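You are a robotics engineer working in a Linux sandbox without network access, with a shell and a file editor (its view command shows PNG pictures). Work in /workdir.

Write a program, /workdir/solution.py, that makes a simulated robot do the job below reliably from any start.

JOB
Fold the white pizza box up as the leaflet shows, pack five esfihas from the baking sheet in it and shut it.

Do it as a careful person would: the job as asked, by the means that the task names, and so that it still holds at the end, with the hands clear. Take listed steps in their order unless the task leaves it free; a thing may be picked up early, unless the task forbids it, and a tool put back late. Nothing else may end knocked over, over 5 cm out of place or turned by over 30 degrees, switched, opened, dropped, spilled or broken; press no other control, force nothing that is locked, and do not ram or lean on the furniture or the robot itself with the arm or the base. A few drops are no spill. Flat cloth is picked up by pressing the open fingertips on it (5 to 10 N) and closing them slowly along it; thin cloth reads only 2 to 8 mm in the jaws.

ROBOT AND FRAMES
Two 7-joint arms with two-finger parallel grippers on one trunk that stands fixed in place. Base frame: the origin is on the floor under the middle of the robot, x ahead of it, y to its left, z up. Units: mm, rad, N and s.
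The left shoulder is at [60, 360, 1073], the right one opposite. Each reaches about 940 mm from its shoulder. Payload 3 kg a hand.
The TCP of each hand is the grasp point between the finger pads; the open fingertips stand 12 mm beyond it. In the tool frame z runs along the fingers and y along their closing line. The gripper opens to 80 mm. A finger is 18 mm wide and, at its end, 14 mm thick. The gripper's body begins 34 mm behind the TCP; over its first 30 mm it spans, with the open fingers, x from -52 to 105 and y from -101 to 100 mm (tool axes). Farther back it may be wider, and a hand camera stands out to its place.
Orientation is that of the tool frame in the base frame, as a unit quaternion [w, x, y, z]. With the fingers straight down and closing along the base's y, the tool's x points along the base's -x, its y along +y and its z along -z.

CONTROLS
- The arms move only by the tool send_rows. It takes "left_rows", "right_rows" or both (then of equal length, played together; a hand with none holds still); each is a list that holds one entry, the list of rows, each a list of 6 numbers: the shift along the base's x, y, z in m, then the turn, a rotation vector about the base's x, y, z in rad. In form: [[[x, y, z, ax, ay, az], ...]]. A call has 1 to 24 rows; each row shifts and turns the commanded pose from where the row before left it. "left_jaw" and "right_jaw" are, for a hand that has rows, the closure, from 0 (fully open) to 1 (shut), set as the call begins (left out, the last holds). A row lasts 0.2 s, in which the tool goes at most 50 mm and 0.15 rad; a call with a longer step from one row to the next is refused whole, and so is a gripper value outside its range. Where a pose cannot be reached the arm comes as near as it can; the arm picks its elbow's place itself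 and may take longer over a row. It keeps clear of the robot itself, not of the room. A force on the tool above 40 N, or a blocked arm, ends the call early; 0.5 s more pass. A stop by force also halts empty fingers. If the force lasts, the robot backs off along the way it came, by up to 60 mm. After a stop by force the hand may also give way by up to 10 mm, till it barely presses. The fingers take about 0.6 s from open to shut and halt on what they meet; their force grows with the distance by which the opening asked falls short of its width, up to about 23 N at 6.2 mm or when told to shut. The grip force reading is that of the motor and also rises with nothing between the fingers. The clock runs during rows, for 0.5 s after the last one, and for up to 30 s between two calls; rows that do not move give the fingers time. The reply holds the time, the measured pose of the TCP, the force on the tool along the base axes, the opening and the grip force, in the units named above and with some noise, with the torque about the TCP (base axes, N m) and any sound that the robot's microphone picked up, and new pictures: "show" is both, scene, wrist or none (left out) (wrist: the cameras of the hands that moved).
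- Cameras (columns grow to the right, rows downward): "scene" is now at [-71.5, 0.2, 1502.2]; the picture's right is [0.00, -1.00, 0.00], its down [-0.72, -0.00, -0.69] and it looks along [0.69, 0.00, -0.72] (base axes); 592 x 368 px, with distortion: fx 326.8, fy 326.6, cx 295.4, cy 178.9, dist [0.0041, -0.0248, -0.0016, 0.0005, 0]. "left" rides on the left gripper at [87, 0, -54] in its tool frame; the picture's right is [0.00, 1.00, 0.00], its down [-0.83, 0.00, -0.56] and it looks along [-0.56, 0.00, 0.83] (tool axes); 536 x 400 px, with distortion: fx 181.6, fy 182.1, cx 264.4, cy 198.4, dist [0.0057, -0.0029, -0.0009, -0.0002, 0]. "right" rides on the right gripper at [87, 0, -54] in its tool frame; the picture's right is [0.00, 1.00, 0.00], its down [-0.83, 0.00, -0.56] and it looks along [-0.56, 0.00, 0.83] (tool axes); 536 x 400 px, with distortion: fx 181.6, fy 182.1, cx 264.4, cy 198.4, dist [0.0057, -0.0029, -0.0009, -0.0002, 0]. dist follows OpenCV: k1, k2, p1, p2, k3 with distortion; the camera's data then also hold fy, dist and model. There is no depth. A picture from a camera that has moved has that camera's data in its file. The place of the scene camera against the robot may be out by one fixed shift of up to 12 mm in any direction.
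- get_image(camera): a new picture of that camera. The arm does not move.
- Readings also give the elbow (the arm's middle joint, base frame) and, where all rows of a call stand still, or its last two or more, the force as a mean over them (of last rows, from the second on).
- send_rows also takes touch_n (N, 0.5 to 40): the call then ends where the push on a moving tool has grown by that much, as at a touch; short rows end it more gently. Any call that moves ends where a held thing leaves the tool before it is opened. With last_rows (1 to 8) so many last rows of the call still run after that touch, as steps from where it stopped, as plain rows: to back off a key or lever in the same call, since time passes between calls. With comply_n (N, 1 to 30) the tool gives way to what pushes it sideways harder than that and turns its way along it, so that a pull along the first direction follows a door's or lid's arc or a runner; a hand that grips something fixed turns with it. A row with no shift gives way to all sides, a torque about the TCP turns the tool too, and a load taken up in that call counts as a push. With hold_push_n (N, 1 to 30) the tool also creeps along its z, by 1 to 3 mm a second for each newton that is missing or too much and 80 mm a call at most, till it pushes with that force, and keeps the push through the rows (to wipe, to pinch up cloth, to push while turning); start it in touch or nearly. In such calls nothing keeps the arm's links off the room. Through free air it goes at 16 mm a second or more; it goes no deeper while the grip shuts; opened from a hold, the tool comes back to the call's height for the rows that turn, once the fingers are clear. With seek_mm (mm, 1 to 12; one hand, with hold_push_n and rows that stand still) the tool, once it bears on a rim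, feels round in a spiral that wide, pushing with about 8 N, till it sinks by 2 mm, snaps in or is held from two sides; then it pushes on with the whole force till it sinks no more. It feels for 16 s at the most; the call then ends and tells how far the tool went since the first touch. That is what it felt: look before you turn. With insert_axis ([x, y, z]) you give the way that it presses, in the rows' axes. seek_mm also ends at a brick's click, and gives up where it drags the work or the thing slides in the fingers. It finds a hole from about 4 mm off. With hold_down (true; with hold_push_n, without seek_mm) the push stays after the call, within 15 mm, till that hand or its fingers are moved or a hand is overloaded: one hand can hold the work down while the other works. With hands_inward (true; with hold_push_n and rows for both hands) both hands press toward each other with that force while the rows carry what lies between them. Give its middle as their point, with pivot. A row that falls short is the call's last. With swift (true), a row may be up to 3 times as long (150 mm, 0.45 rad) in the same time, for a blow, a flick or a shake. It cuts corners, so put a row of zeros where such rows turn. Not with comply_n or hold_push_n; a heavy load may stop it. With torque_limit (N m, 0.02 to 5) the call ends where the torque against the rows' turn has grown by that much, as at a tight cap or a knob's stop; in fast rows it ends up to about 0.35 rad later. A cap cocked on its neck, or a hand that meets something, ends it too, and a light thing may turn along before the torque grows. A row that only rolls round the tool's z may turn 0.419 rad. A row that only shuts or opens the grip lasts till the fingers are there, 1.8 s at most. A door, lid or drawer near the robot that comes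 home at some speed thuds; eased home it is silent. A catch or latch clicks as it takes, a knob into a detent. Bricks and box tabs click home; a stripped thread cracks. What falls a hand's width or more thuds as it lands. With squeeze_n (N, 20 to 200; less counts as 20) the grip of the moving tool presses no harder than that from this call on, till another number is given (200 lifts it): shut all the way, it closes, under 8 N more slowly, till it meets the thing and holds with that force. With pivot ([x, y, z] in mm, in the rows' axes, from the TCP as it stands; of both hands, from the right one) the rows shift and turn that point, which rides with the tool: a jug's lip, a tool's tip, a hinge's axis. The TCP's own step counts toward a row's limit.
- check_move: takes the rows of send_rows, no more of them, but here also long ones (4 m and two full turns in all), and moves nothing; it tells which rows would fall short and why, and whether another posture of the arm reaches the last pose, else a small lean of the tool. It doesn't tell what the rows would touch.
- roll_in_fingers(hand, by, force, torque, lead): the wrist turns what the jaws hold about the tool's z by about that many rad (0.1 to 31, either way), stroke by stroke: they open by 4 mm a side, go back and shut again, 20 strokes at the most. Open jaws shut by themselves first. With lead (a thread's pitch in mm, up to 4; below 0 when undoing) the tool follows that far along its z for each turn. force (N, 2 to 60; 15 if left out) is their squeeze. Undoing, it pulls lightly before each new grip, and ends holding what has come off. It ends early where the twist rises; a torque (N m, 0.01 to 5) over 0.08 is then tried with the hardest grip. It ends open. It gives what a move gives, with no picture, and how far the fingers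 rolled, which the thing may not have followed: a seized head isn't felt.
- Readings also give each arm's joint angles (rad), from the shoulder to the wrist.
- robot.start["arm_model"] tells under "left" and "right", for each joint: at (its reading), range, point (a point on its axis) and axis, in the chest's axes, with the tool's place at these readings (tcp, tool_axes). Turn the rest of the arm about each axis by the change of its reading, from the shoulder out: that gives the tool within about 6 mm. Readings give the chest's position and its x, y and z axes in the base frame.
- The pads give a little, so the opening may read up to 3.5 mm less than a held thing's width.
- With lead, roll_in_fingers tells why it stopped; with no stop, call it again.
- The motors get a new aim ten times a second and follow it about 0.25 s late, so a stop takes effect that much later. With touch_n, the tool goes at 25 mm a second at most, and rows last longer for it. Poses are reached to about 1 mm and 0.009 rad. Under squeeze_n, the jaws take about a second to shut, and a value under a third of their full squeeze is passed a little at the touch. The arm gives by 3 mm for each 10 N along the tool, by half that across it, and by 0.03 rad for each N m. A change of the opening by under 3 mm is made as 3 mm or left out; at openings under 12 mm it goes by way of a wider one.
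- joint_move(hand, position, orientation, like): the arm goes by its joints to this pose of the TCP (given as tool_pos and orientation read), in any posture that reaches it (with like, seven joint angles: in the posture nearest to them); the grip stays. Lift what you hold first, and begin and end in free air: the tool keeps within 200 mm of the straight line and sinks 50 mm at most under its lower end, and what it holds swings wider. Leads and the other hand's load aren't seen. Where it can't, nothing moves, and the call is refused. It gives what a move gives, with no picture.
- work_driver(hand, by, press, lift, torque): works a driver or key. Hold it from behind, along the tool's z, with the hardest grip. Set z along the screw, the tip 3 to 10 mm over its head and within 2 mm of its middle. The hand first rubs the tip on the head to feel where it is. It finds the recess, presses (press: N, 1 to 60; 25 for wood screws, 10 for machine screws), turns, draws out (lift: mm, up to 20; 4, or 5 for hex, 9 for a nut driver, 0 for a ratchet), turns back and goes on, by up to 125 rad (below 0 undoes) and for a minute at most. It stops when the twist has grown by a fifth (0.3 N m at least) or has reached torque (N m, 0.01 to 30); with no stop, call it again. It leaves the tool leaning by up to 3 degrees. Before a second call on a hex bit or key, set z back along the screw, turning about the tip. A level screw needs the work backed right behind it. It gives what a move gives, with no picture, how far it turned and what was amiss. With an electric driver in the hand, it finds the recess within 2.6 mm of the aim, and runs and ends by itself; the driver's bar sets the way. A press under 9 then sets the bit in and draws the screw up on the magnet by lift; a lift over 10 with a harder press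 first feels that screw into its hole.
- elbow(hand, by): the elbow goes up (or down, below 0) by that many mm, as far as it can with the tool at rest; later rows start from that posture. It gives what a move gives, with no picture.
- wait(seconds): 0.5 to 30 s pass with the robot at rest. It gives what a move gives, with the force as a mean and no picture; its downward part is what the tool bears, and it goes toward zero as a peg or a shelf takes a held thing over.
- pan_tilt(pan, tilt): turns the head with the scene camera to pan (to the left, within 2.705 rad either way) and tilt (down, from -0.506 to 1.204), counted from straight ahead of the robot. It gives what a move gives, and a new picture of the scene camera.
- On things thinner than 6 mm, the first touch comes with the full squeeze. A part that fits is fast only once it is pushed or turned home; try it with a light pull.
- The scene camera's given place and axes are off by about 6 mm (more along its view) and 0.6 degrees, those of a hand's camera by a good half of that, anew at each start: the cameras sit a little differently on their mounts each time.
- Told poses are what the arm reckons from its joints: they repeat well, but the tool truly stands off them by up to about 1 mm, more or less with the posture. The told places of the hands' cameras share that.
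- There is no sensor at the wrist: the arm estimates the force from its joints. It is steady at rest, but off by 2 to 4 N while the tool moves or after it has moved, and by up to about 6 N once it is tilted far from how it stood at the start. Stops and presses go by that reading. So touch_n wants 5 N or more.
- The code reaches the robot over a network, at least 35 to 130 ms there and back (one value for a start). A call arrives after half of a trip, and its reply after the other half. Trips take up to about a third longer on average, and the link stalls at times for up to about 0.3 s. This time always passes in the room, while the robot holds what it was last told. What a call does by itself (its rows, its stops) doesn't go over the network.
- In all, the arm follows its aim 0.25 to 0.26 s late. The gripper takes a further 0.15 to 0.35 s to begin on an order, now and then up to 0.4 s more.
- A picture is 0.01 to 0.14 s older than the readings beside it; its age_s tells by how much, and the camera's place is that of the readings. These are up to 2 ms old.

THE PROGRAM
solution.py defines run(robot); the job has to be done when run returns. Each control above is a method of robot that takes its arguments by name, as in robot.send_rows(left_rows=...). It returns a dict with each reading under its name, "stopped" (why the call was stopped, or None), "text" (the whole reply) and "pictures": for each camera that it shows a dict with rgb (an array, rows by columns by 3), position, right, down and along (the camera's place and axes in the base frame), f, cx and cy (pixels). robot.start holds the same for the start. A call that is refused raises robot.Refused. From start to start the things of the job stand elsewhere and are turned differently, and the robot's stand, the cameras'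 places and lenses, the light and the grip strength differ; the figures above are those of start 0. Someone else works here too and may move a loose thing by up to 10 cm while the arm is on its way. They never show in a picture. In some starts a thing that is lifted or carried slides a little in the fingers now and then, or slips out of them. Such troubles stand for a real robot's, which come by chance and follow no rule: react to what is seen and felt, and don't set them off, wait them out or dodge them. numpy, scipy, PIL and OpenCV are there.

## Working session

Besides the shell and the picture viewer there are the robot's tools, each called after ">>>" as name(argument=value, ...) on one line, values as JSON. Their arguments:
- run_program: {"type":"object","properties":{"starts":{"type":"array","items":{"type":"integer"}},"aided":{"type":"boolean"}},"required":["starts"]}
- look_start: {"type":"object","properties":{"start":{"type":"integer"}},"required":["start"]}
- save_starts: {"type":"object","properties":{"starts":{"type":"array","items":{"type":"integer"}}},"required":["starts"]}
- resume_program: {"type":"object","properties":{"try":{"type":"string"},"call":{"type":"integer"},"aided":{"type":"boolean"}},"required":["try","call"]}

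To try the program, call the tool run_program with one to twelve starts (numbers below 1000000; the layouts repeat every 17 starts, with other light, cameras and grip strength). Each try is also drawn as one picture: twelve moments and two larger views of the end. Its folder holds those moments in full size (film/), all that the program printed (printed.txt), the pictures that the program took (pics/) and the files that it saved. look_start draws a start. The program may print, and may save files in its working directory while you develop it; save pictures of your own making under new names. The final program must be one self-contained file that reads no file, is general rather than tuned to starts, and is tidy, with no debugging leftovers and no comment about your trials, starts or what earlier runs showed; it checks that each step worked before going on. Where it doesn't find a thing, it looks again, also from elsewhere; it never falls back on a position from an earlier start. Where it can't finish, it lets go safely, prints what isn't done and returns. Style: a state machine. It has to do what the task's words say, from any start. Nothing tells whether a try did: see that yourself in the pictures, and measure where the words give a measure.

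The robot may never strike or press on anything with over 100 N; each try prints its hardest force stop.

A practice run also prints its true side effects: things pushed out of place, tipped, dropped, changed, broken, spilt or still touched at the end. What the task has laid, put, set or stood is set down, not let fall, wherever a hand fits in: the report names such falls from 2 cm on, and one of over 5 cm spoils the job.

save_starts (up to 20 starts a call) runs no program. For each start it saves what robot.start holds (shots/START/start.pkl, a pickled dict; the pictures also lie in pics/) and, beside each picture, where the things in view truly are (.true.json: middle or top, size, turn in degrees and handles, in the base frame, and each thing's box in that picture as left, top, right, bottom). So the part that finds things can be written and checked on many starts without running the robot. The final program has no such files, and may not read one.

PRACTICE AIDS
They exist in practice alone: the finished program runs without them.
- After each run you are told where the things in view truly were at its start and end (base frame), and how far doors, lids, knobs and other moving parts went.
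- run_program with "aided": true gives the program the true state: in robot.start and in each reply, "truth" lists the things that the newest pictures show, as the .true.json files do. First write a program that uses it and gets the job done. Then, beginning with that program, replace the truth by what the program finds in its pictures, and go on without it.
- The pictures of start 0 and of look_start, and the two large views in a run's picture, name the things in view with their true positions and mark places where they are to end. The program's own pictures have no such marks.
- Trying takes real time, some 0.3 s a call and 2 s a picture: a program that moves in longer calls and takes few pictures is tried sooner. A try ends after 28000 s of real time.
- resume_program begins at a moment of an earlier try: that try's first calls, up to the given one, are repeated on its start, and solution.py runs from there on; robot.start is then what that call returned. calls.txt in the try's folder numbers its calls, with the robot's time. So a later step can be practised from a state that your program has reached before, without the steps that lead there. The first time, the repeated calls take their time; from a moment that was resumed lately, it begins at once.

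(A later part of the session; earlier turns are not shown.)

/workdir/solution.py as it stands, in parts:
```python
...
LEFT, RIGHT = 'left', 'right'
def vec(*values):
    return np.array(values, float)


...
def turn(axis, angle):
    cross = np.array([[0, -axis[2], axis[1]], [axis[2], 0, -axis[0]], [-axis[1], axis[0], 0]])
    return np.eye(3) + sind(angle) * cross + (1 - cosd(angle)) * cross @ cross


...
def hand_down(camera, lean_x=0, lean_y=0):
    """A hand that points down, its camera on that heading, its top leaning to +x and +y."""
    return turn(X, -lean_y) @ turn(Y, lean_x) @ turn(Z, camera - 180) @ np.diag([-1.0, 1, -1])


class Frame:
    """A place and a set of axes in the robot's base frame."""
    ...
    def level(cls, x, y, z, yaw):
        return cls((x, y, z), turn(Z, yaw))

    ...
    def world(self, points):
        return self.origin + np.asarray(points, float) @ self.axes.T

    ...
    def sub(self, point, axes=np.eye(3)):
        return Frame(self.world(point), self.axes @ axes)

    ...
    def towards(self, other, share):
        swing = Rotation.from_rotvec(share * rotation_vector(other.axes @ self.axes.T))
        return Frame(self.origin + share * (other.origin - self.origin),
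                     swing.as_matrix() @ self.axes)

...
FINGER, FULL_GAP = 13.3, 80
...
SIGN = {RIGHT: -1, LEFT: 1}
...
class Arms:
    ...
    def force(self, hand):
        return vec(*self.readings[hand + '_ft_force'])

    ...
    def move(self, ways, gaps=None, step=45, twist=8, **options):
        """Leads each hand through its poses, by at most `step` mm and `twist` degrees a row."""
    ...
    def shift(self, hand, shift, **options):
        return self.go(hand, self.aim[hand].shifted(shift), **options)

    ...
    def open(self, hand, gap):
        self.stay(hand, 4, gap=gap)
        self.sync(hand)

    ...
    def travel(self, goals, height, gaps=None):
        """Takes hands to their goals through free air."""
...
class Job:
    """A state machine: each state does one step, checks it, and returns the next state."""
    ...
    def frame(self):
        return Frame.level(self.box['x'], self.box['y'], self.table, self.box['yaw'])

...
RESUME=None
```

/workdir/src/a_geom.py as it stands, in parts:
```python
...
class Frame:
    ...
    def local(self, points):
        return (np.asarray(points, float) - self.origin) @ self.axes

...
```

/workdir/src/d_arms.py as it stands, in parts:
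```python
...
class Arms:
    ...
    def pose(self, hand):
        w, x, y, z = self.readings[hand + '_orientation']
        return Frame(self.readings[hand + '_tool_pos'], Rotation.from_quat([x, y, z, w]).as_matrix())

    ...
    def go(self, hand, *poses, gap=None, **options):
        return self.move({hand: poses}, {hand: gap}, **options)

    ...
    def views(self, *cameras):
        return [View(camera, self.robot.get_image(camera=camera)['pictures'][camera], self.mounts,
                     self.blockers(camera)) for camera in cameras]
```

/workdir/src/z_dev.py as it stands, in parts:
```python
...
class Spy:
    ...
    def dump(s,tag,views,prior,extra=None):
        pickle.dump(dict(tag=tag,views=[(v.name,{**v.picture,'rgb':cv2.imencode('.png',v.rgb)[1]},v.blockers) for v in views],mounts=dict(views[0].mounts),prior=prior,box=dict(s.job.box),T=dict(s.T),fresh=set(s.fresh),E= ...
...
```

View /workdir/tmp/m.png

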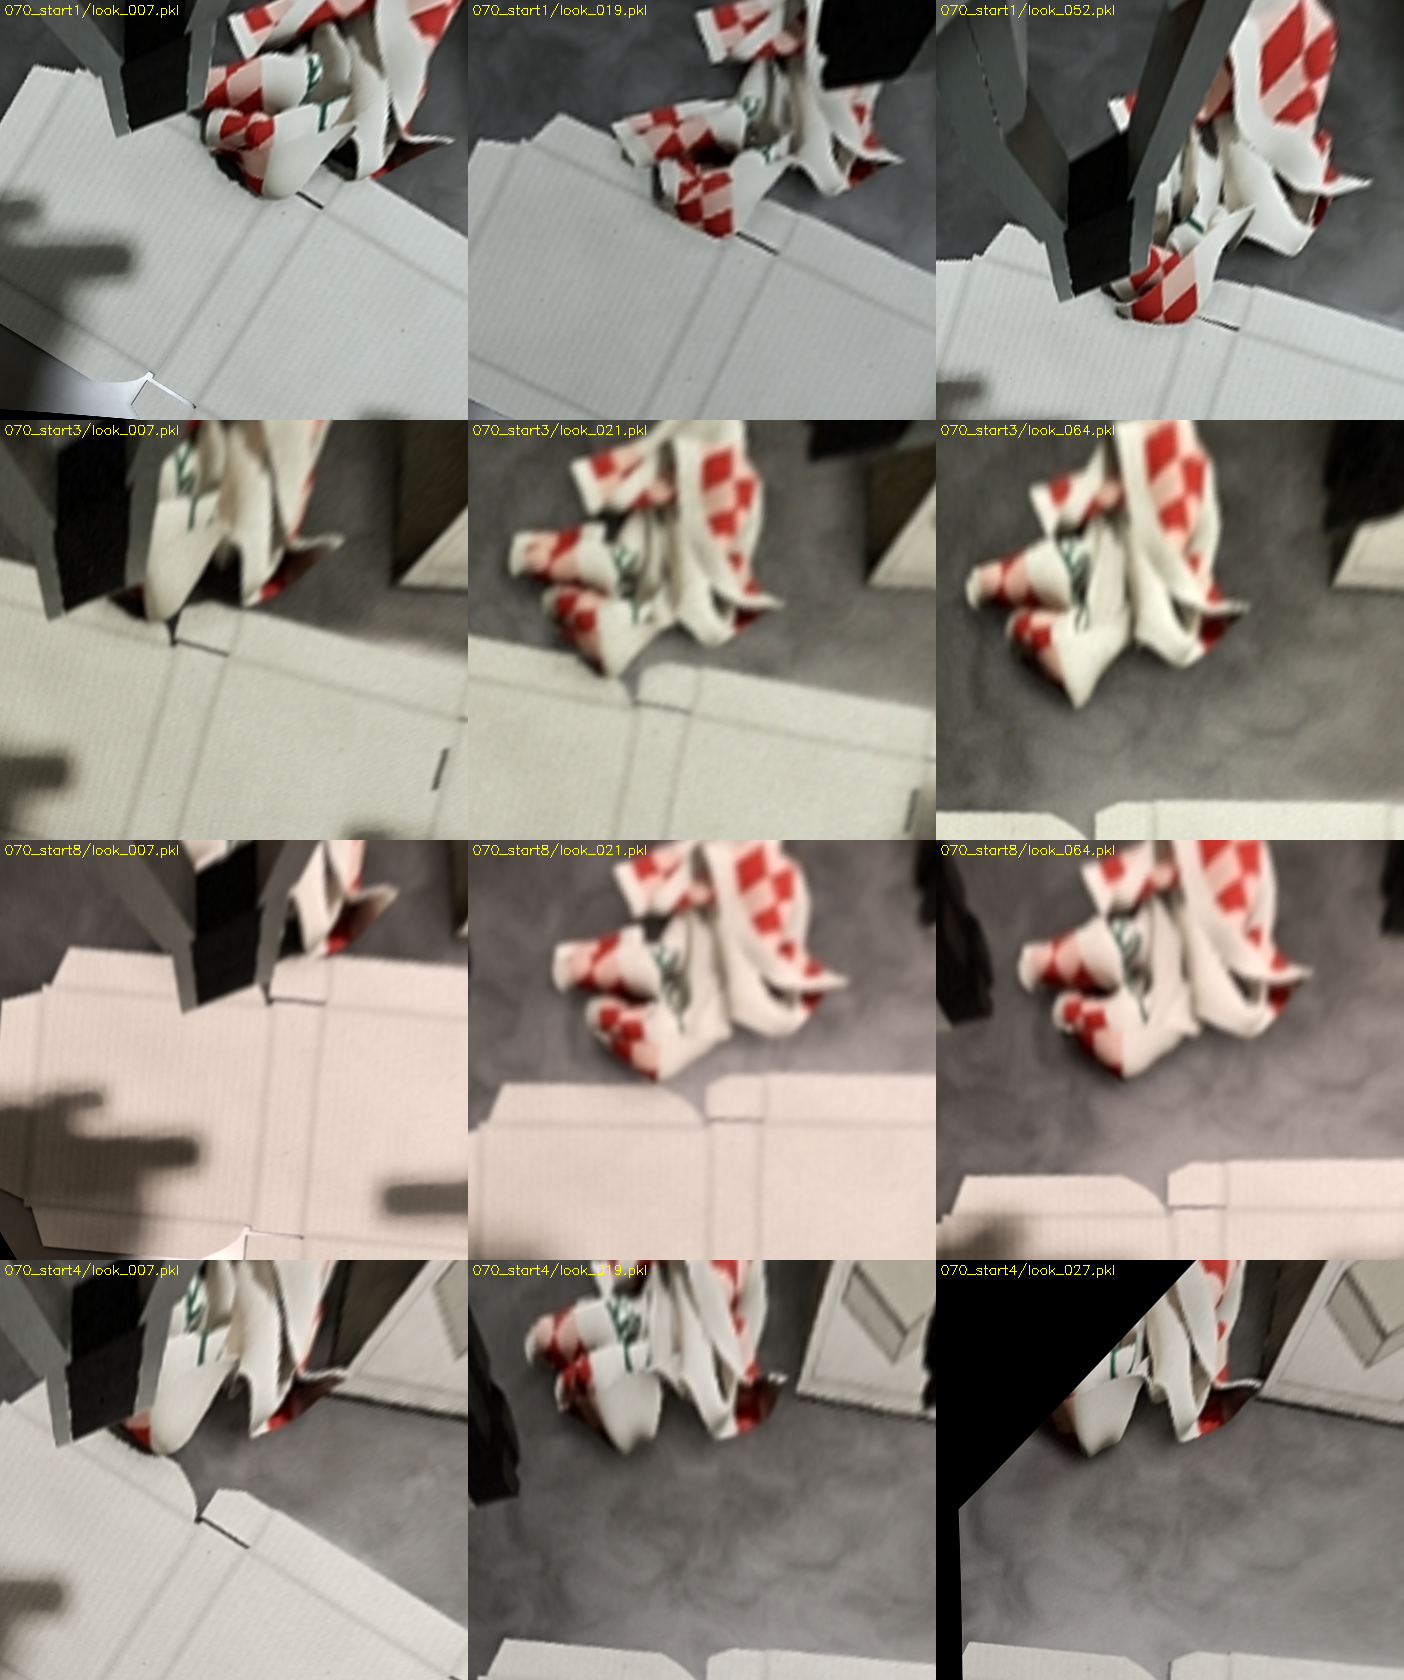

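```bash
cd /workdir
cat > xp.sh <<'E'
#!/bin/bash
# experiment build: ./xp.sh file.py  (parts a-e + harness + experiment's run)
cd /workdir; cat src/[a-e]_*.py src/z_dev.py > solution.py; echo "STOP='-'; RESUME=None" >> solution.py; cat $1 >> solution.py; python3 -c "import ast;ast.parse(open('/workdir/solution.py').read())" && wc -l solution.py
E
chmod +x xp.sh
cat > tmp/x1.py <<'E'
def run(robot):
    spy=Spy(robot); job=spy.job=Job(spy); arms=job.arms
    def true():
        spy.wait(seconds=0.5); t=spy.T['box']; return Frame.level(t['centre'][0],t['centre'][1],740,t['yaw'])
    # name: (lean_x, lean_y, gap, force)
    V={'A20_10':(0,20,0,10),'A20_5':(0,20,0,5),'corner':(-10,20,0,10),'flat':(0,0,0,10),'xlean':(-22,0,0,10),'A8':(0,7,0,10),'open20':(0,20,20,10),'A35':(0,33,0,10)}
    names=list(V); k=int(spy.T['box']['centre'][0])%len(names); names=names[k:]+names[:k]
    spots={RIGHT:(-45,-75,0),LEFT:(-35,230,0)}
    home=Frame.level(600,250,740,0)
    for name in names:
        lx,ly,gap,F=V[name]; stops=[]; rows=0; slip=[]
        def tip(hand,frame,z):
            A=hand_down(180,lx,ly*SIGN[hand])
            C=np.array([(x,y,12) for x in(-8,8) for y in(-FINGER-gap/2,FINGER+gap/2)])
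            low=(C@A.T)[:,2].min()
            return Frame(frame.world(spots[hand])+(z-low)*Z-np.r_[(A@vec(0,0,12))[:2],0],A)
        down=False
        for leg in range(4):
            try:
                box=true()
                if not down:
                    arms.travel({h:tip(h,box,25) for h in spots},800,dict.fromkeys(spots,gap))
                    want={h:arms.force(h)[2]+F for h in spots}; depth=dict.fromkeys(spots,2.5-F/4)
                    for _ in range(4):
                        arms.move({h:[tip(h,box,depth[h])] for h in spots},step=5)
                        miss={h:want[h]-arms.force(h)[2] for h in spots}
                        if max(map(abs,miss.values()))<1.5: break
                        depth={h:depth[h]-np.clip(miss[h]/3,-2,2) for h in spots}
                    down=True; cur=box
                goal=home.sub((-45,-20,0),turn(Z,6)) if cur.origin[0]>600 else home.sub((45,20,0),turn(Z,-6))
                way=[cur.towards(goal,s) for s in np.linspace(0,1,5)]
                n=max(np.linalg.norm(goal.world(s)-cur.world(s)) for s in spots.values())
                arms.move({h:[tip(h,f,depth[h]) for f in way[1:]] for h in spots},step=7)
                rows+=n/7; new=true()
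                slip.append([round(float(np.linalg.norm(new.world(s)-box.world(s))/np.linalg.norm(goal.world(s)-cur.world(s))),2) for s in spots.values()]); cur=goal
            except Setback as e:
                stops.append(str(e)[8:33]); down=False
                for h in spots: arms.shift(h,30*Z)
        if down:
            arms.move({h:[tip(h,cur,25)] for h in spots})
        print(name,'rows %d'%rows,stops,slip)
E
./xp.sh tmp/x1.py
```

```text
1782 solution.py
```

>>> run_program(starts=[13,6,9,16], aided=true)

```text
start 13: the program ran to its end; ended at 280 s after 163 calls; force stops 8, the hardest at 40 N; side effects: none; picture: runs/071_start13/film.png
truly, at the start (base frame, mm): white pizza box middle [590.0, 247.0, 741.0], turned -6.0 degrees; esfiha middle [684.0, -195.0, 753.0], turned 75.0 degrees; white pizza box inside top [590.0, 249.0, 743.0], turned -6.0 degrees; esfiha middle [604.0, -242.0, 753.0], turned 5.0 degrees; esfiha middle [589.0, -78.0, 753.0], turned -75.0 degrees; esfiha middle [596.0, -160.0, 753.0], turned 145.0 degrees; esfiha middle [676.0, -110.0, 753.0], turned -145.0 degrees; white pizza box back wall middle [603.0, 369.0, 741.0], turned to -0.0 degrees (shut 90.0, open 0.0); white pizza box left side middle [473.0, 260.0, 741.0], turned to 0.0 degrees (shut 90.0, open 0.0); baking sheet middle [638.0, -156.0, 745.0], turned 5.0 degrees; white pizza box right side middle [706.0, 234.0, 741.0], turned to 0.0 degrees (shut 90.0, open 0.0); white pizza box left back ear middle [487.0, 381.0, 741.0], turned to 0.0 degrees (shut 90.0, open 0.0); white pizza box front wall middle [576.0, 126.0, 741.0], turned to -0.0 degrees (shut 90.0, open 0.0); white pizza box right back ear middle [719.0, 355.0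, 741.0], turned to 0.0 degrees (shut 90.0, open 0.0); white pizza box wall top middle [573.0, 102.0, 741.0], turned to 0.0 degrees (shut 90.0, open 0.0); white pizza box left front ear middle [460.0, 137.0, 741.0], turned to 0.0 degrees (shut 90.0, open 0.0)
truly, at the end (base frame, mm): white pizza box middle [627.0, 257.0, 742.0], turned -1.0 degrees; esfiha middle [684.0, -195.0, 753.0], turned 75.0 degrees; white pizza box inside top [627.0, 258.0, 743.0], turned -1.0 degrees; esfiha middle [604.0, -242.0, 753.0], turned 5.0 degrees; esfiha middle [589.0, -78.0, 753.0], turned -75.0 degrees; esfiha middle [596.0, -160.0, 753.0], turned 145.0 degrees; esfiha middle [676.0, -110.0, 753.0], turned -145.0 degrees; white pizza box lid middle [630.0, 496.0, 741.0], turned to 0.0 degrees (shut 90.0, open 0.0); white pizza box left lid wing middle [522.0, 500.0, 742.0], turned to 0.7 degrees (shut 90.0, open 0.0); white pizza box left front ear middle [509.0, 134.0, 742.0], turned to 0.0 degrees (shut 90.0, open 0.0); white pizza box front wall middle [626.0, 134.0, 742.0], turned to 0.3 degrees (shut 90.0, open 0.0); white pizza box wall top middle [626.0, 111.0, 742.0], turned to -0.1 degrees (shut 90.0, open 0.0); white pizza box left side middle [510.0, 258.0, 742.0], turned to 0.3 degrees (shut 90.0, open 0.0); white pizza box inner wall middle [626.0, 87.0, 742.0], turned to 0.0 degrees (shut 90.0, open 0.0); white pizza box back wall middle [628.0, 379.0, 742.0], turned to -0.0 degrees (shut 90.0, open 0.0); white pizza box lid flap middle [631.0, 609.0, 742.0], turned to 0.5 degrees (shut 90.0, open 0.0)
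truly, parts that move: white pizza box back wall turns from 90 (shut) to 0 (open) degrees: -0 at the start, -0.1 to -0 on the way, -0 at the end; white pizza box left side turns from 90 (shut) to 0 (open) degrees: 0 at the start, 0 to 0.3 on the way, 0.3 at the end; white pizza box right side turns from 90 (shut) to 0 (open) degrees: 0 at the start, 0 to 0 on the way, 0 at the end; white pizza box left back ear turns from 90 (shut) to 0 (open) degrees: 0 at the start, 0 to 0 on the way, 0 at the end; white pizza box front wall turns from 90 (shut) to 0 (open) degrees: -0 at the start, -0 to 0.3 on the way, 0.3 at the end; white pizza box right back ear turns from 90 (shut) to 0 (open) degrees: 0 at the start, 0 to 0 on the way, 0 at the end; white pizza box wall top turns from 90 (shut) to 0 (open) degrees: 0 at the start, -0.1 to 0 on the way, -0.1 at the end; white pizza box left front ear turns from 90 (shut) to 0 (open) degrees: 0 at the start, 0 to 0.1 on the way, 0 at the end
open20 rows 28 ['in row 3 (right hand): th', 'in row 11 (right hand): t'] [[0.96, 0.95], [0.96, 0.84]]
A35 rows 73 [] [[0.99, 0.89], [1.0, 0.8], [1.02, 0.85], [1.02, 0.82]]
A20_10 rows 52 ['in row 17 (right hand): t'] [[0.99, 0.88], [0.81, 0.76], [0.86, 0.75]]
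A20_5 rows 80 [] [[0.86, 0.72], [0.84, 0.72], [0.91, 0.72], [0.94, 0.74]]
corner rows 83 [] [[1.01, 0.91], [0.84, 0.82], [0.98, 0.9], [0.92, 0.83]]
flat rows 12 ['in row 6 (left hand): the', 'in row 6 (left hand): the', 'in row 10 (left hand): th'] [[0.75, 0.77]]
xlean rows 80 [] [[0.97, 0.92], [0.81, 0.84], [0.98, 0.94], [0.93, 0.9]]
A8 rows 35 ['in row 8 (left hand): the', 'in row 17 (right hand): t'] [[0.98, 0.86], [0.8, 0.76]]

start 6: the program ran to its end; ended at 284 s after 155 calls; force stops 7, the hardest at 40 N; side effects: none; picture: runs/071_start6/film.png
truly, at the start (base frame, mm): white pizza box middle [612.0, 224.0, 741.0], turned -18.0 degrees; esfiha middle [609.0, -199.0, 753.0], turned 63.0 degrees; white pizza box inside top [613.0, 225.0, 743.0], turned -18.0 degrees; esfiha middle [529.0, -217.0, 753.0], turned -77.0 degrees; esfiha middle [669.0, -272.0, 753.0], turned 133.0 degrees; esfiha middle [689.0, -181.0, 753.0], turned -157.0 degrees; esfiha middle [585.0, -291.0, 753.0], turned -7.0 degrees; baking sheet middle [618.0, -240.0, 745.0], turned -77.0 degrees; white pizza box front wall middle [575.0, 107.0, 741.0], turned to -0.0 degrees (shut 90.0, open 0.0); white pizza box left side middle [501.0, 260.0, 741.0], turned to 0.0 degrees (shut 90.0, open 0.0); white pizza box right side middle [724.0, 188.0, 741.0], turned to 0.0 degrees (shut 90.0, open 0.0); white pizza box wall top middle [567.0, 85.0, 741.0], turned to 0.0 degrees (shut 90.0, open 0.0); white pizza box back wall middle [650.0, 340.0, 741.0], turned to 0.0 degrees (shut 90.0, open 0.0); white pizza box inner wall middle [560.0, 62.0, 741.0], turned to 0.0 degrees (shut 90.0, open 0.0); white pizza box left front ear middle [463.0, 142.0, 741.0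], turned to 0.0 degrees (shut 90.0, open 0.0); white pizza box right front ear middle [686.0, 70.0, 741.0], turned to 0.0 degrees (shut 90.0, open 0.0)
truly, at the end (base frame, mm): white pizza box middle [575.0, 242.0, 741.0], turned 4.0 degrees; esfiha middle [609.0, -199.0, 753.0], turned 63.0 degrees; white pizza box inside top [575.0, 244.0, 743.0], turned 4.0 degrees; esfiha middle [529.0, -217.0, 753.0], turned -77.0 degrees; esfiha middle [669.0, -272.0, 753.0], turned 133.0 degrees; esfiha middle [689.0, -181.0, 753.0], turned -157.0 degrees; white pizza box lid middle [559.0, 481.0, 741.0], turned to 0.0 degrees (shut 90.0, open 0.0); white pizza box left lid wing middle [452.0, 477.0, 742.0], turned to 1.0 degrees (shut 90.0, open 0.0); white pizza box front wall middle [584.0, 120.0, 742.0], turned to 0.2 degrees (shut 90.0, open 0.0); white pizza box left front ear middle [467.0, 111.0, 742.0], turned to 0.1 degrees (shut 90.0, open 0.0); white pizza box wall top middle [585.0, 97.0, 742.0], turned to -0.0 degrees (shut 90.0, open 0.0); white pizza box inner wall middle [587.0, 73.0, 742.0], turned to 0.0 degrees (shut 90.0, open 0.0); white pizza box left side middle [459.0, 235.0, 742.0], turned to 0.4 degrees (shut 90.0, open 0.0); white pizza box back wall middle [567.0, 364.0, 741.0], turned to -0.0 degrees (shut 90.0, open 0.0); white pizza box left back ear middle [451.0, 356.0, 742.0], turned to 0.0 degrees (shut 90.0, open 0.0); white pizza box lid flap middle [552.0, 593.0, 742.0], turned to 0.5 degrees (shut 90.0, open 0.0)
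truly, parts that move: white pizza box front wall turns from 90 (shut) to 0 (open) degrees: -0 at the start, -0 to 0.2 on the way, 0.2 at the end; white pizza box left side turns from 90 (shut) to 0 (open) degrees: 0 at the start, 0 to 0.4 on the way, 0.4 at the end; white pizza box right side turns from 90 (shut) to 0 (open) degrees: 0 at the start, 0 to 0 on the way, 0 at the end; white pizza box wall top turns from 90 (shut) to 0 (open) degrees: 0 at the start, -0.1 to 0.3 on the way, -0 at the end; white pizza box back wall turns from 90 (shut) to 0 (open) degrees: 0 at the start, -0.1 to 0 on the way, -0 at the end; white pizza box inner wall turns from 90 (shut) to 0 (open) degrees: 0 at the start, 0 to 0.1 on the way, 0 at the end; white pizza box left front ear turns from 90 (shut) to 0 (open) degrees: 0 at the start, 0 to 0.1 on the way, 0.1 at the end; white pizza box right front ear turns from 90 (shut) to 0 (open) degrees: 0 at the start, 0 to 0 on the way, 0 at the end
xlean rows 63 ['in row 15 (left hand): th'] [[0.86, 0.72], [0.98, 0.91], [0.95, 0.85]]
A8 rows 80 [] [[0.9, 0.72], [0.98, 0.86], [0.86, 0.82], [0.98, 0.89]]
open20 rows 86 [] [[0.89, 0.8], [0.99, 0.9], [0.95, 0.81], [1.01, 0.9]]
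A35 rows 88 [] [[1.05, 0.87], [1.05, 0.86], [1.05, 0.86], [1.05, 0.86]]
A20_10 rows 43 ['in row 23 (left hand): th', 'in row 4 (left hand): the'] [[0.84, 0.78], [0.86, 0.81]]
A20_5 rows 78 [] [[0.87, 0.76], [0.78, 0.67], [0.9, 0.78], [0.79, 0.71]]
corner rows 46 ['in row 12 (left hand): th'] [[0.91, 0.85], [0.81, 0.8], [0.84, 0.81]]
flat rows 13 ['in row 8 (right hand): th', 'in row 11 (left hand): th', 'in row 5 (right hand): th'] [[0.8, 0.81]]

start 9: the program ran to its end; ended at 291 s after 158 calls; force stops 7, the hardest at 40 N; side effects: none; picture: runs/071_start9/film.png
truly, at the start (base frame, mm): white pizza box middle [606.0, 286.0, 741.0], turned -12.0 degrees; esfiha middle [567.0, -173.0, 753.0], turned -34.0 degrees; white pizza box inside top [606.0, 288.0, 743.0], turned -12.0 degrees; esfiha middle [550.0, -82.0, 753.0], turned -104.0 degrees; esfiha middle [709.0, -123.0, 753.0], turned 176.0 degrees; esfiha middle [650.0, -195.0, 753.0], turned 106.0 degrees; esfiha middle [630.0, -103.0, 753.0], turned 36.0 degrees; baking sheet middle [619.0, -143.0, 745.0], turned -104.0 degrees; white pizza box front wall middle [581.0, 166.0, 741.0], turned to -0.0 degrees (shut 90.0, open 0.0); white pizza box wall top middle [576.0, 143.0, 741.0], turned to 0.0 degrees (shut 90.0, open 0.0); white pizza box left front ear middle [466.0, 189.0, 741.0], turned to 0.0 degrees (shut 90.0, open 0.0); white pizza box left side middle [491.0, 310.0, 741.0], turned to 0.0 degrees (shut 90.0, open 0.0); white pizza box inner wall middle [571.0, 120.0, 741.0], turned to 0.0 degrees (shut 90.0, open 0.0); white pizza box right front ear middle [695.0, 141.0, 741.0], turned to 0.0 degrees (shut 90.0, open 0.0); white pizza box right side middle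 [720.0, 262.0, 741.0], turned to 0.0 degrees (shut 90.0, open 0.0); white pizza box back wall middle [631.0, 406.0, 741.0], turned to -0.0 degrees (shut 90.0, open 0.0)
truly, at the end (base frame, mm): white pizza box middle [650.0, 262.0, 742.0], turned -5.0 degrees; esfiha middle [567.0, -173.0, 753.0], turned -34.0 degrees; white pizza box inside top [650.0, 264.0, 743.0], turned -5.0 degrees; esfiha middle [550.0, -82.0, 753.0], turned -104.0 degrees; esfiha middle [709.0, -123.0, 753.0], turned 176.0 degrees; esfiha middle [650.0, -195.0, 753.0], turned 106.0 degrees; esfiha middle [630.0, -103.0, 753.0], turned 36.0 degrees; white pizza box left lid wing middle [565.0, 513.0, 742.0], turned to 1.0 degrees (shut 90.0, open 0.0); white pizza box lid middle [672.0, 500.0, 741.0], turned to 0.0 degrees (shut 90.0, open 0.0); white pizza box left front ear middle [522.0, 150.0, 742.0], turned to 0.1 degrees (shut 90.0, open 0.0); white pizza box front wall middle [639.0, 140.0, 742.0], turned to 0.2 degrees (shut 90.0, open 0.0); white pizza box wall top middle [636.0, 117.0, 742.0], turned to -0.1 degrees (shut 90.0, open 0.0); white pizza box left side middle [533.0, 273.0, 742.0], turned to 0.3 degrees (shut 90.0, open 0.0); white pizza box inner wall middle [634.0, 93.0, 742.0], turned to 0.0 degrees (shut 90.0, open 0.0); white pizza box back wall middle [661.0, 384.0, 742.0], turned to -0.0 degrees (shut 90.0, open 0.0); white pizza box left back ear middle [545.0, 394.0, 742.0], turned to 0.2 degrees (shut 90.0, open 0.0)
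truly, parts that move: white pizza box front wall turns from 90 (shut) to 0 (open) degrees: -0 at the start, -0 to 0.2 on the way, 0.2 at the end; white pizza box wall top turns from 90 (shut) to 0 (open) degrees: 0 at the start, -0.1 to 0.3 on the way, -0.1 at the end; white pizza box left front ear turns from 90 (shut) to 0 (open) degrees: 0 at the start, 0 to 0.2 on the way, 0.1 at the end; white pizza box left side turns from 90 (shut) to 0 (open) degrees: 0 at the start, 0 to 0.3 on the way, 0.3 at the end; white pizza box inner wall turns from 90 (shut) to 0 (open) degrees: 0 at the start, 0 to 0.1 on the way, 0 at the end; white pizza box right front ear turns from 90 (shut) to 0 (open) degrees: 0 at the start, 0 to 0 on the way, 0 at the end; white pizza box right side turns from 90 (shut) to 0 (open) degrees: 0 at the start, 0 to 0 on the way, 0 at the end; white pizza box back wall turns from 90 (shut) to 0 (open) degrees: -0 at the start, -0.1 to -0 on the way, -0 at the end
open20 rows 82 [] [[0.8, 0.69], [1.0, 0.87], [0.97, 0.81], [1.0, 0.89]]
A35 rows 88 [] [[1.07, 0.86], [1.05, 0.86], [1.05, 0.86], [1.05, 0.86]]
A20_10 rows 84 [] [[0.86, 0.79], [0.99, 0.87], [0.9, 0.84], [0.97, 0.89]]
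A20_5 rows 86 [] [[0.85, 0.81], [0.96, 0.85], [0.9, 0.81], [0.96, 0.89]]
corner rows 65 ['in row 4 (left hand): the'] [[0.86, 0.85], [0.98, 0.9], [0.91, 0.89]]
flat rows 12 ['in row 5 (left hand): the', 'in row 4 (left hand): the', 'in row 7 (left hand): the'] [[0.8, 0.75]]
xlean rows 36 ['in row 5 (right hand): th', 'in row 22 (right hand): t'] [[0.99, 0.87], [0.83, 0.78]]
A8 rows 60 ['in row 23 (right hand): t'] [[0.87, 0.77], [0.92, 0.83], [0.84, 0.81]]

start 16: the program ran to its end; ended at 296 s after 161 calls; force stops 7, the hardest at 40 N; side effects: none; picture: runs/071_start16/film.png
truly, at the start (base frame, mm): white pizza box middle [643.0, 248.0, 741.0], turned -27.0 degrees; esfiha middle [648.0, -191.0, 753.0], turned -73.0 degrees; white pizza box inside top [644.0, 249.0, 743.0], turned -27.0 degrees; esfiha middle [604.0, -260.0, 753.0], turned 67.0 degrees; esfiha middle [693.0, -122.0, 753.0], turned 147.0 degrees; esfiha middle [601.0, -110.0, 753.0], turned -143.0 degrees; esfiha middle [554.0, -182.0, 753.0], turned -3.0 degrees; baking sheet middle [613.0, -169.0, 745.0], turned 147.0 degrees; white pizza box left front ear middle [483.0, 190.0, 741.0], turned to 0.0 degrees (shut 90.0, open 0.0); white pizza box left side middle [538.0, 301.0, 741.0], turned to 0.0 degrees (shut 90.0, open 0.0); white pizza box front wall middle [588.0, 139.0, 741.0], turned to -0.0 degrees (shut 90.0, open 0.0); white pizza box wall top middle [577.0, 117.0, 741.0], turned to 0.0 degrees (shut 90.0, open 0.0); white pizza box inner wall middle [567.0, 96.0, 741.0], turned to 0.0 degrees (shut 90.0, open 0.0); white pizza box left back ear middle [593.0, 409.0, 741.0], turned to 0.0 degrees (shut 90.0, open 0.0); white pizza box back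 wall middle [698.0, 357.0, 741.0], turned to -0.0 degrees (shut 90.0, open 0.0); white pizza box right front ear middle [692.0, 85.0, 741.0], turned to 0.0 degrees (shut 90.0, open 0.0)
truly, at the end (base frame, mm): white pizza box middle [652.0, 266.0, 742.0], turned -5.0 degrees; esfiha middle [648.0, -191.0, 753.0], turned -73.0 degrees; white pizza box inside top [652.0, 268.0, 743.0], turned -5.0 degrees; esfiha middle [604.0, -260.0, 753.0], turned 67.0 degrees; esfiha middle [693.0, -122.0, 753.0], turned 147.0 degrees; esfiha middle [601.0, -110.0, 753.0], turned -143.0 degrees; esfiha middle [554.0, -182.0, 753.0], turned -3.0 degrees; white pizza box lid middle [673.0, 505.0, 741.0], turned to 0.0 degrees (shut 90.0, open 0.0); white pizza box left lid wing middle [566.0, 517.0, 742.0], turned to 1.0 degrees (shut 90.0, open 0.0); white pizza box front wall middle [642.0, 145.0, 742.0], turned to 0.2 degrees (shut 90.0, open 0.0); white pizza box left front ear middle [525.0, 153.0, 742.0], turned to 0.3 degrees (shut 90.0, open 0.0); white pizza box wall top middle [639.0, 121.0, 742.0], turned to -0.1 degrees (shut 90.0, open 0.0); white pizza box left side middle [536.0, 277.0, 742.0], turned to 0.3 degrees (shut 90.0, open 0.0); white pizza box inner wall middle [637.0, 98.0, 742.0], turned to 0.0 degrees (shut 90.0, open 0.0); white pizza box back wall middle [663.0, 388.0, 742.0], turned to -0.0 degrees (shut 90.0, open 0.0); white pizza box lid flap middle [683.0, 617.0, 742.0], turned to 0.5 degrees (shut 90.0, open 0.0)
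truly, parts that move: white pizza box left front ear turns from 90 (shut) to 0 (open) degrees: 0 at the start, 0 to 0.3 on the way, 0.3 at the end; white pizza box left side turns from 90 (shut) to 0 (open) degrees: 0 at the start, 0 to 0.3 on the way, 0.3 at the end; white pizza box front wall turns from 90 (shut) to 0 (open) degrees: -0 at the start, -0.1 to 0.2 on the way, 0.2 at the end; white pizza box wall top turns from 90 (shut) to 0 (open) degrees: 0 at the start, -0.1 to 0.2 on the way, -0.1 at the end; white pizza box inner wall turns from 90 (shut) to 0 (open) degrees: 0 at the start, 0 to 0.1 on the way, 0 at the end; white pizza box left back ear turns from 90 (shut) to 0 (open) degrees: 0 at the start, 0 to 0.1 on the way, 0 at the end; white pizza box back wall turns from 90 (shut) to 0 (open) degrees: -0 at the start, -0.1 to -0 on the way, -0 at the end; white pizza box right front ear turns from 90 (shut) to 0 (open) degrees: 0 at the start, 0 to 0 on the way, 0 at the end
flat rows 31 ['in row 4 (left hand): the', 'in row 4 (right hand): th', 'in row 10 (left hand): th'] [[0.89, 0.74]]
xlean rows 54 ['in row 17 (right hand): t'] [[0.81, 0.81], [0.82, 0.77], [0.99, 0.9]]
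A8 rows 64 ['in row 20 (left hand): th'] [[0.87, 0.8], [0.94, 0.87], [0.87, 0.83]]
open20 rows 82 [] [[0.85, 0.77], [1.0, 0.9], [0.92, 0.82], [1.0, 0.9]]
A35 rows 87 [] [[1.06, 0.87], [1.06, 0.87], [1.05, 0.86], [1.06, 0.87]]
A20_10 rows 59 ['in row 18 (left hand): th'] [[0.85, 0.79], [0.84, 0.77], [0.92, 0.86]]
A20_5 rows 84 [] [[0.83, 0.76], [0.9, 0.81], [0.8, 0.74], [0.88, 0.83]]
corner rows 61 ['in row 19 (left hand): th'] [[0.9, 0.85], [0.82, 0.81], [0.93, 0.87]]
```

```bash
cd /workdir && cut -c1-150 runs/071_start9/log.txt | sed -n 1,62p
```

```text
  2  L[-31 319  33] F[ 0  0 -1] g19.8/0 R[-104   22   34] F[ 0 -1  1] g19.8/0 | box 606 286 741 y-12 t0 baking sheet 619 -143 745 y-104 t0  
  3  L[-30 317  11] F[0 0 5] g19.8/0 R[-103   22   11] F[-4 -3  7] g19.8/0 |   
  4  L[-30 317  10] F[-2 -1  8] g19.2/0 R[-103   22   11] F[-4 -4 10] g19.8/0 |   
  5  L[-152  256   10] F[4 1 6] g19.8/0 R[-130  -48   11] F[-1  0  7] g19.2/0 | box 561 244 742 y-2 t0  
  8  L[-17 301  10] F[-5  0 10] g19.5/0 R[-57  -1  10] F[-2 -7 11] g20.2/1 | box 650 278 742 y-10 t0  
  11  L[-152  255   10] F[ 4  2 10] g19.8/0 R[-130  -49   11] F[ 2  0 10] g19.2/0 | box 566 243 742 y-3 t0  
  14  L[-16 301  10] F[-5  2 11] g19.5/0 R[-57  -2  11] F[-3 -4 11] g20.2/0 | box 655 278 742 y-12 t0  
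  16  L[-16 301  33] F[ 0 -1  2] g19.8/0 R[-58   0  32] F[-1 -1  1] g19.8/0 |   
  18  L[ 18 310  33] F[0 1 0] g0.0/20 R[-54  14  34] F[ 1 -1  0] g0.0/20 |   
  19  L[ 20 310  12] F[-2 -2 10] g0.0/20 R[-54  14  13] F[ 1  2 10] g0.0/20 |   
  20  L[-128  266   11] F[4 1 8] g0.0/21 R[-119  -40   12] F[ 4  3 11] g0.0/21 | box 567 238 742 y-3 t0  
  21  L[-152  257   11] F[4 1 8] g0.0/21 R[-129  -49   12] F[ 2  2 12] g0.0/20 | box 552 231 742 y-1 t0  
  24  L[-16 303  11] F[-4 -2 11] g0.0/20 R[-57  -2  12] F[-1  0  7] g0.0/21 | box 642 271 742 y-8 t0  
  27  L[-152  257   11] F[4 2 9] g0.0/20 R[-129  -49   12] F[ 4  2 12] g0.0/20 | box 553 231 742 y-1 t0  
  30  L[-17 302  11] F[-5 -1  9] g0.0/20 R[-57  -3  11] F[-4 -1 12] g0.0/20 | box 642 271 742 y-8 t0  
  32  L[-16 301  32] F[ 0 -2  0] g0.0/20 R[-57  -1  32] F[ 1 -2  0] g0.0/20 |   
  34  L[-11 303  29] F[0 0 0] g0.0/21 R[-63   4  29] F[0 0 1] g0.0/20 |   
  35  L[-11 303   7] F[-2  0  6] g0.0/20 R[-62   3   8] F[-2 -3  5] g0.0/20 |   
  36  L[-11 303   7] F[-4  0  7] g0.0/20 R[-62   3   7] F[-2 -3  8] g0.0/20 |   
  37  L[-11 303   7] F[-4 -1  9] g0.0/20 R[-62   3   7] F[-2 -3  8] g0.0/20 |   
  38  L[-11 303   7] F[-4 -1 10] g0.0/20 R[-62   3   7] F[-2 -3 10] g0.0/20 |   
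  39  L[-151  256    7] F[4 2 5] g0.0/20 R[-130  -48    5] F[3 3 6] g0.0/20 | box 568 238 741 y2 t0  
  42  L[-17 303   6] F[-6 -1 12] g0.0/20 R[-57  -1   7] F[-3 -5 13] g0.0/20 | box 657 272 742 y-6 t0  
  45  L[-151  256    6] F[ 5  1 11] g0.0/20 R[-130  -48    5] F[2 3 8] g0.0/20 | box 576 239 742 y3 t0  
  48  L[-17 302   6] F[-6 -1 12] g0.0/21 R[-57  -1   7] F[-5 -6 11] g0.0/21 | box 665 271 741 y-6 t0  
  50  L[-17 302  29] F[ 0 -1  0] g0.0/20 R[-57   0  30] F[-1  0 -1] g0.0/20 |   
  52  L[  5 303  30] F[-1  0  1] g0.0/21 R[-38   1  30] F[0 0 0] g0.0/20 |   
  53  L[  5 304   7] F[ 0 -1  4] g0.0/20 R[-37   1   8] F[0 0 1] g0.0/20 |   
  54  L[  5 304   7] F[1 0 4] g0.0/20 R[-37   1   8] F[-2 -2  3] g0.0/20 |   
  55  L[  5 304   7] F[-3 -1  6] g0.0/20 R[-37   1   8] F[-2 -2  3] g0.0/20 |   
  56  L[  5 304   7] F[0 0 5] g0.0/20 R[-37   1   7] F[-3 -3  5] g0.0/21 |   
  57  L[-153  255    7] F[3 1 8] g0.0/21 R[-131  -49    6] F[5 0 4] g0.0/20 | box 573 237 742 y3 t0  
  60  L[-17 302   6] F[-3  0 10] g0.0/20 R[-57  -1   7] F[-5 -4 11] g0.0/20 | box 659 270 741 y-5 t0  
  63  L[-152  255    7] F[3 1 8] g0.0/20 R[-131  -49    6] F[2 2 7] g0.0/20 | box 578 238 742 y3 t0  
  66  L[-17 302   7] F[-3  0  9] g0.0/20 R[-57  -2   7] F[-2 -5  8] g0.0/20 | box 665 270 741 y-6 t0  
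  68  L[-17 301  29] F[ 0 -1 -1] g0.0/21 R[-58  -1  29] F[ 0 -1  0] g0.0/20 |   
  70  L[  6 302  32] F[-1 -2  1] g0.0/20 R[-36   0  32] F[ 0  0 -1] g0.0/21 |   
  71  L[  5 302   8] F[-2  0  5] g0.0/20 R[-36   0   9] F[ 0 -1  4] g0.0/21 |   
  72  L[  5 303   7] F[-3 -1  7] g0.0/20 R[-36   0   8] F[-1 -2  6] g0.0/20 |   
  73  L[  5 303   7] F[-4 -1  8] g0.0/20 R[-36   0   8] F[-1 -2  7] g0.0/20 |   
  74  L[  5 303   6] F[-4 -2 10] g0.0/21 R[-36   0   8] F[ 0 -1  7] g0.0/20 |   
  75  L[-151  258    6] F[ 5  2 10] g0.0/20 R[-130  -48    7] F[4 2 9] g0.0/21 | box 569 240 742 y4 t0  
  78  L[-17 303   6] F[-6 -2 12] g0.0/20 R[-58   0   7] F[-2 -4  9] g0.0/20 | box 658 273 741 y-5 t0  
  81  L[-151  257    6] F[ 5  1 11] g0.0/20 R[-131  -47    7] F[3 0 8] g0.0/20 | box 574 242 742 y5 t0  
  84  L[-144  257    8] F[ 1 -4 10] g8.6/0 R[-126  -44    8] F[-2  0  2] g0.0/20 | box 579 245 742 y4 t0 stopped in row 4 (left hand): the force on th
  85  R[-127  -46   36] F[ 1  0 -1] g0.0/20 |   
  86  L[-145  260   35] F[0 0 0] g0.0/0 |   
  88  L[-122  271   26] F[-1  0  0] g0.0/0 R[-111  -33   25] F[0 1 0] g0.0/21 |   
  89  L[-122  273    3] F[-2 -1  8] g0.0/0 R[-110  -32    4] F[0 0 5] g0.0/20 |   
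  90  L[-122  273    3] F[-2 -1 10] g0.0/0 R[-110  -32    4] F[-3 -2  8] g0.0/20 |   
  91  L[-122  273    3] F[-2 -1 10] g0.0/0 R[-110  -32    3] F[-4 -2 10] g0.0/20 |   
  92  L[-100  280    3] F[1 0 0] g0.0/0 R[-99 -25   4] F[ 2 -1 -2] g0.0/20 | box 591 250 742 y4 t0 stopped in row 5 (left hand): the force on the tool
  93  R[-99 -26  34] F[ 0  0 -1] g0.0/20 |   
  94  L[-100  280   32] F[ 2  0 -1] g0.0/0 |   
  96  L[-106  278   25] F[ 2  1 -2] g0.0/0 R[-100  -27   26] F[ 0 -2 -1] g0.0/20 |   
  97  L[-106  278    3] F[-3 -2  6] g0.0/0 R[-100  -27    4] F[-2 -3  5] g0.0/21 |   
  98  L[-106  278    3] F[-4 -2  9] g0.0/0 R[-100  -27    4] F[-1 -2  7] g0.0/20 |   
  99  L[-106  278    3] F[-3 -2  7] g0.0/0 R[-100  -27    4] F[-2 -3  9] g0.0/20 |   
  100  L[-106  278    3] F[-4 -2  9] g0.0/0 R[-100  -27    4] F[-2 -3  8] g0.0/21 |   
  101  L[-92 282   3] F[0 1 2] g0.0/0 R[-95 -23   4] F[ 0 -4  3] g0.0/20 | box 600 255 741 y3 t0 stopped in row 4 (left hand): the force on the tool p
  102  R[-94 -22  33] F[ 0  0 -2] g0.0/21 |   
  103  L[-92 283  32] F[ 2 -1 -1] g0.0/0 |   
```

```bash
cd /workdir
cat > tmp/x2.py <<'E'
def run(robot):
    spy=Spy(robot); job=spy.job=Job(spy); arms=job.arms
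    def true():
        spy.wait(seconds=0.5); t=spy.T['box']; return Frame.level(t['centre'][0],t['centre'][1],740,t['yaw'])
    def shot():
        arms.travel({LEFT:Frame((700,370,1000),hand_down(180,12)),RIGHT:Frame((520,-200,1050),hand_down(180))},950,{LEFT:80}); spy.dump('x',arms.views(LEFT),job.box)
    shot(); box=true()
    def heel(p): return Frame(p,np.eye(3)).tip((0,0,0),hand_down(180,lean_y=38),(0,100,-43))
    p=box.world((-118,85,0))
    arms.travel({LEFT:heel(p+30*Z)},900,{LEFT:0})
    f0=arms.force(LEFT)[2]
    arms.go(LEFT,heel(p-15*Z),step=4,touch_n=5)
    for _ in range(4):
        miss=f0+5-arms.force(LEFT)[2]
        if abs(miss)<1.5: break
        arms.shift(LEFT,-Z*np.clip(miss/3,-2,2))
    print('heel z',arms.pose(LEFT).world((0,100,-43))[2],arms.force(LEFT)[2]-f0)
    arms.shift(LEFT,-100*box.axes[:,0],step=7)
    arms.shift(LEFT,60*Z)
    shot(); new=true(); print(box.local(new.origin),new.yaw-box.yaw)
E
./xp.sh tmp/x2.py
```

```text
1761 solution.py
```

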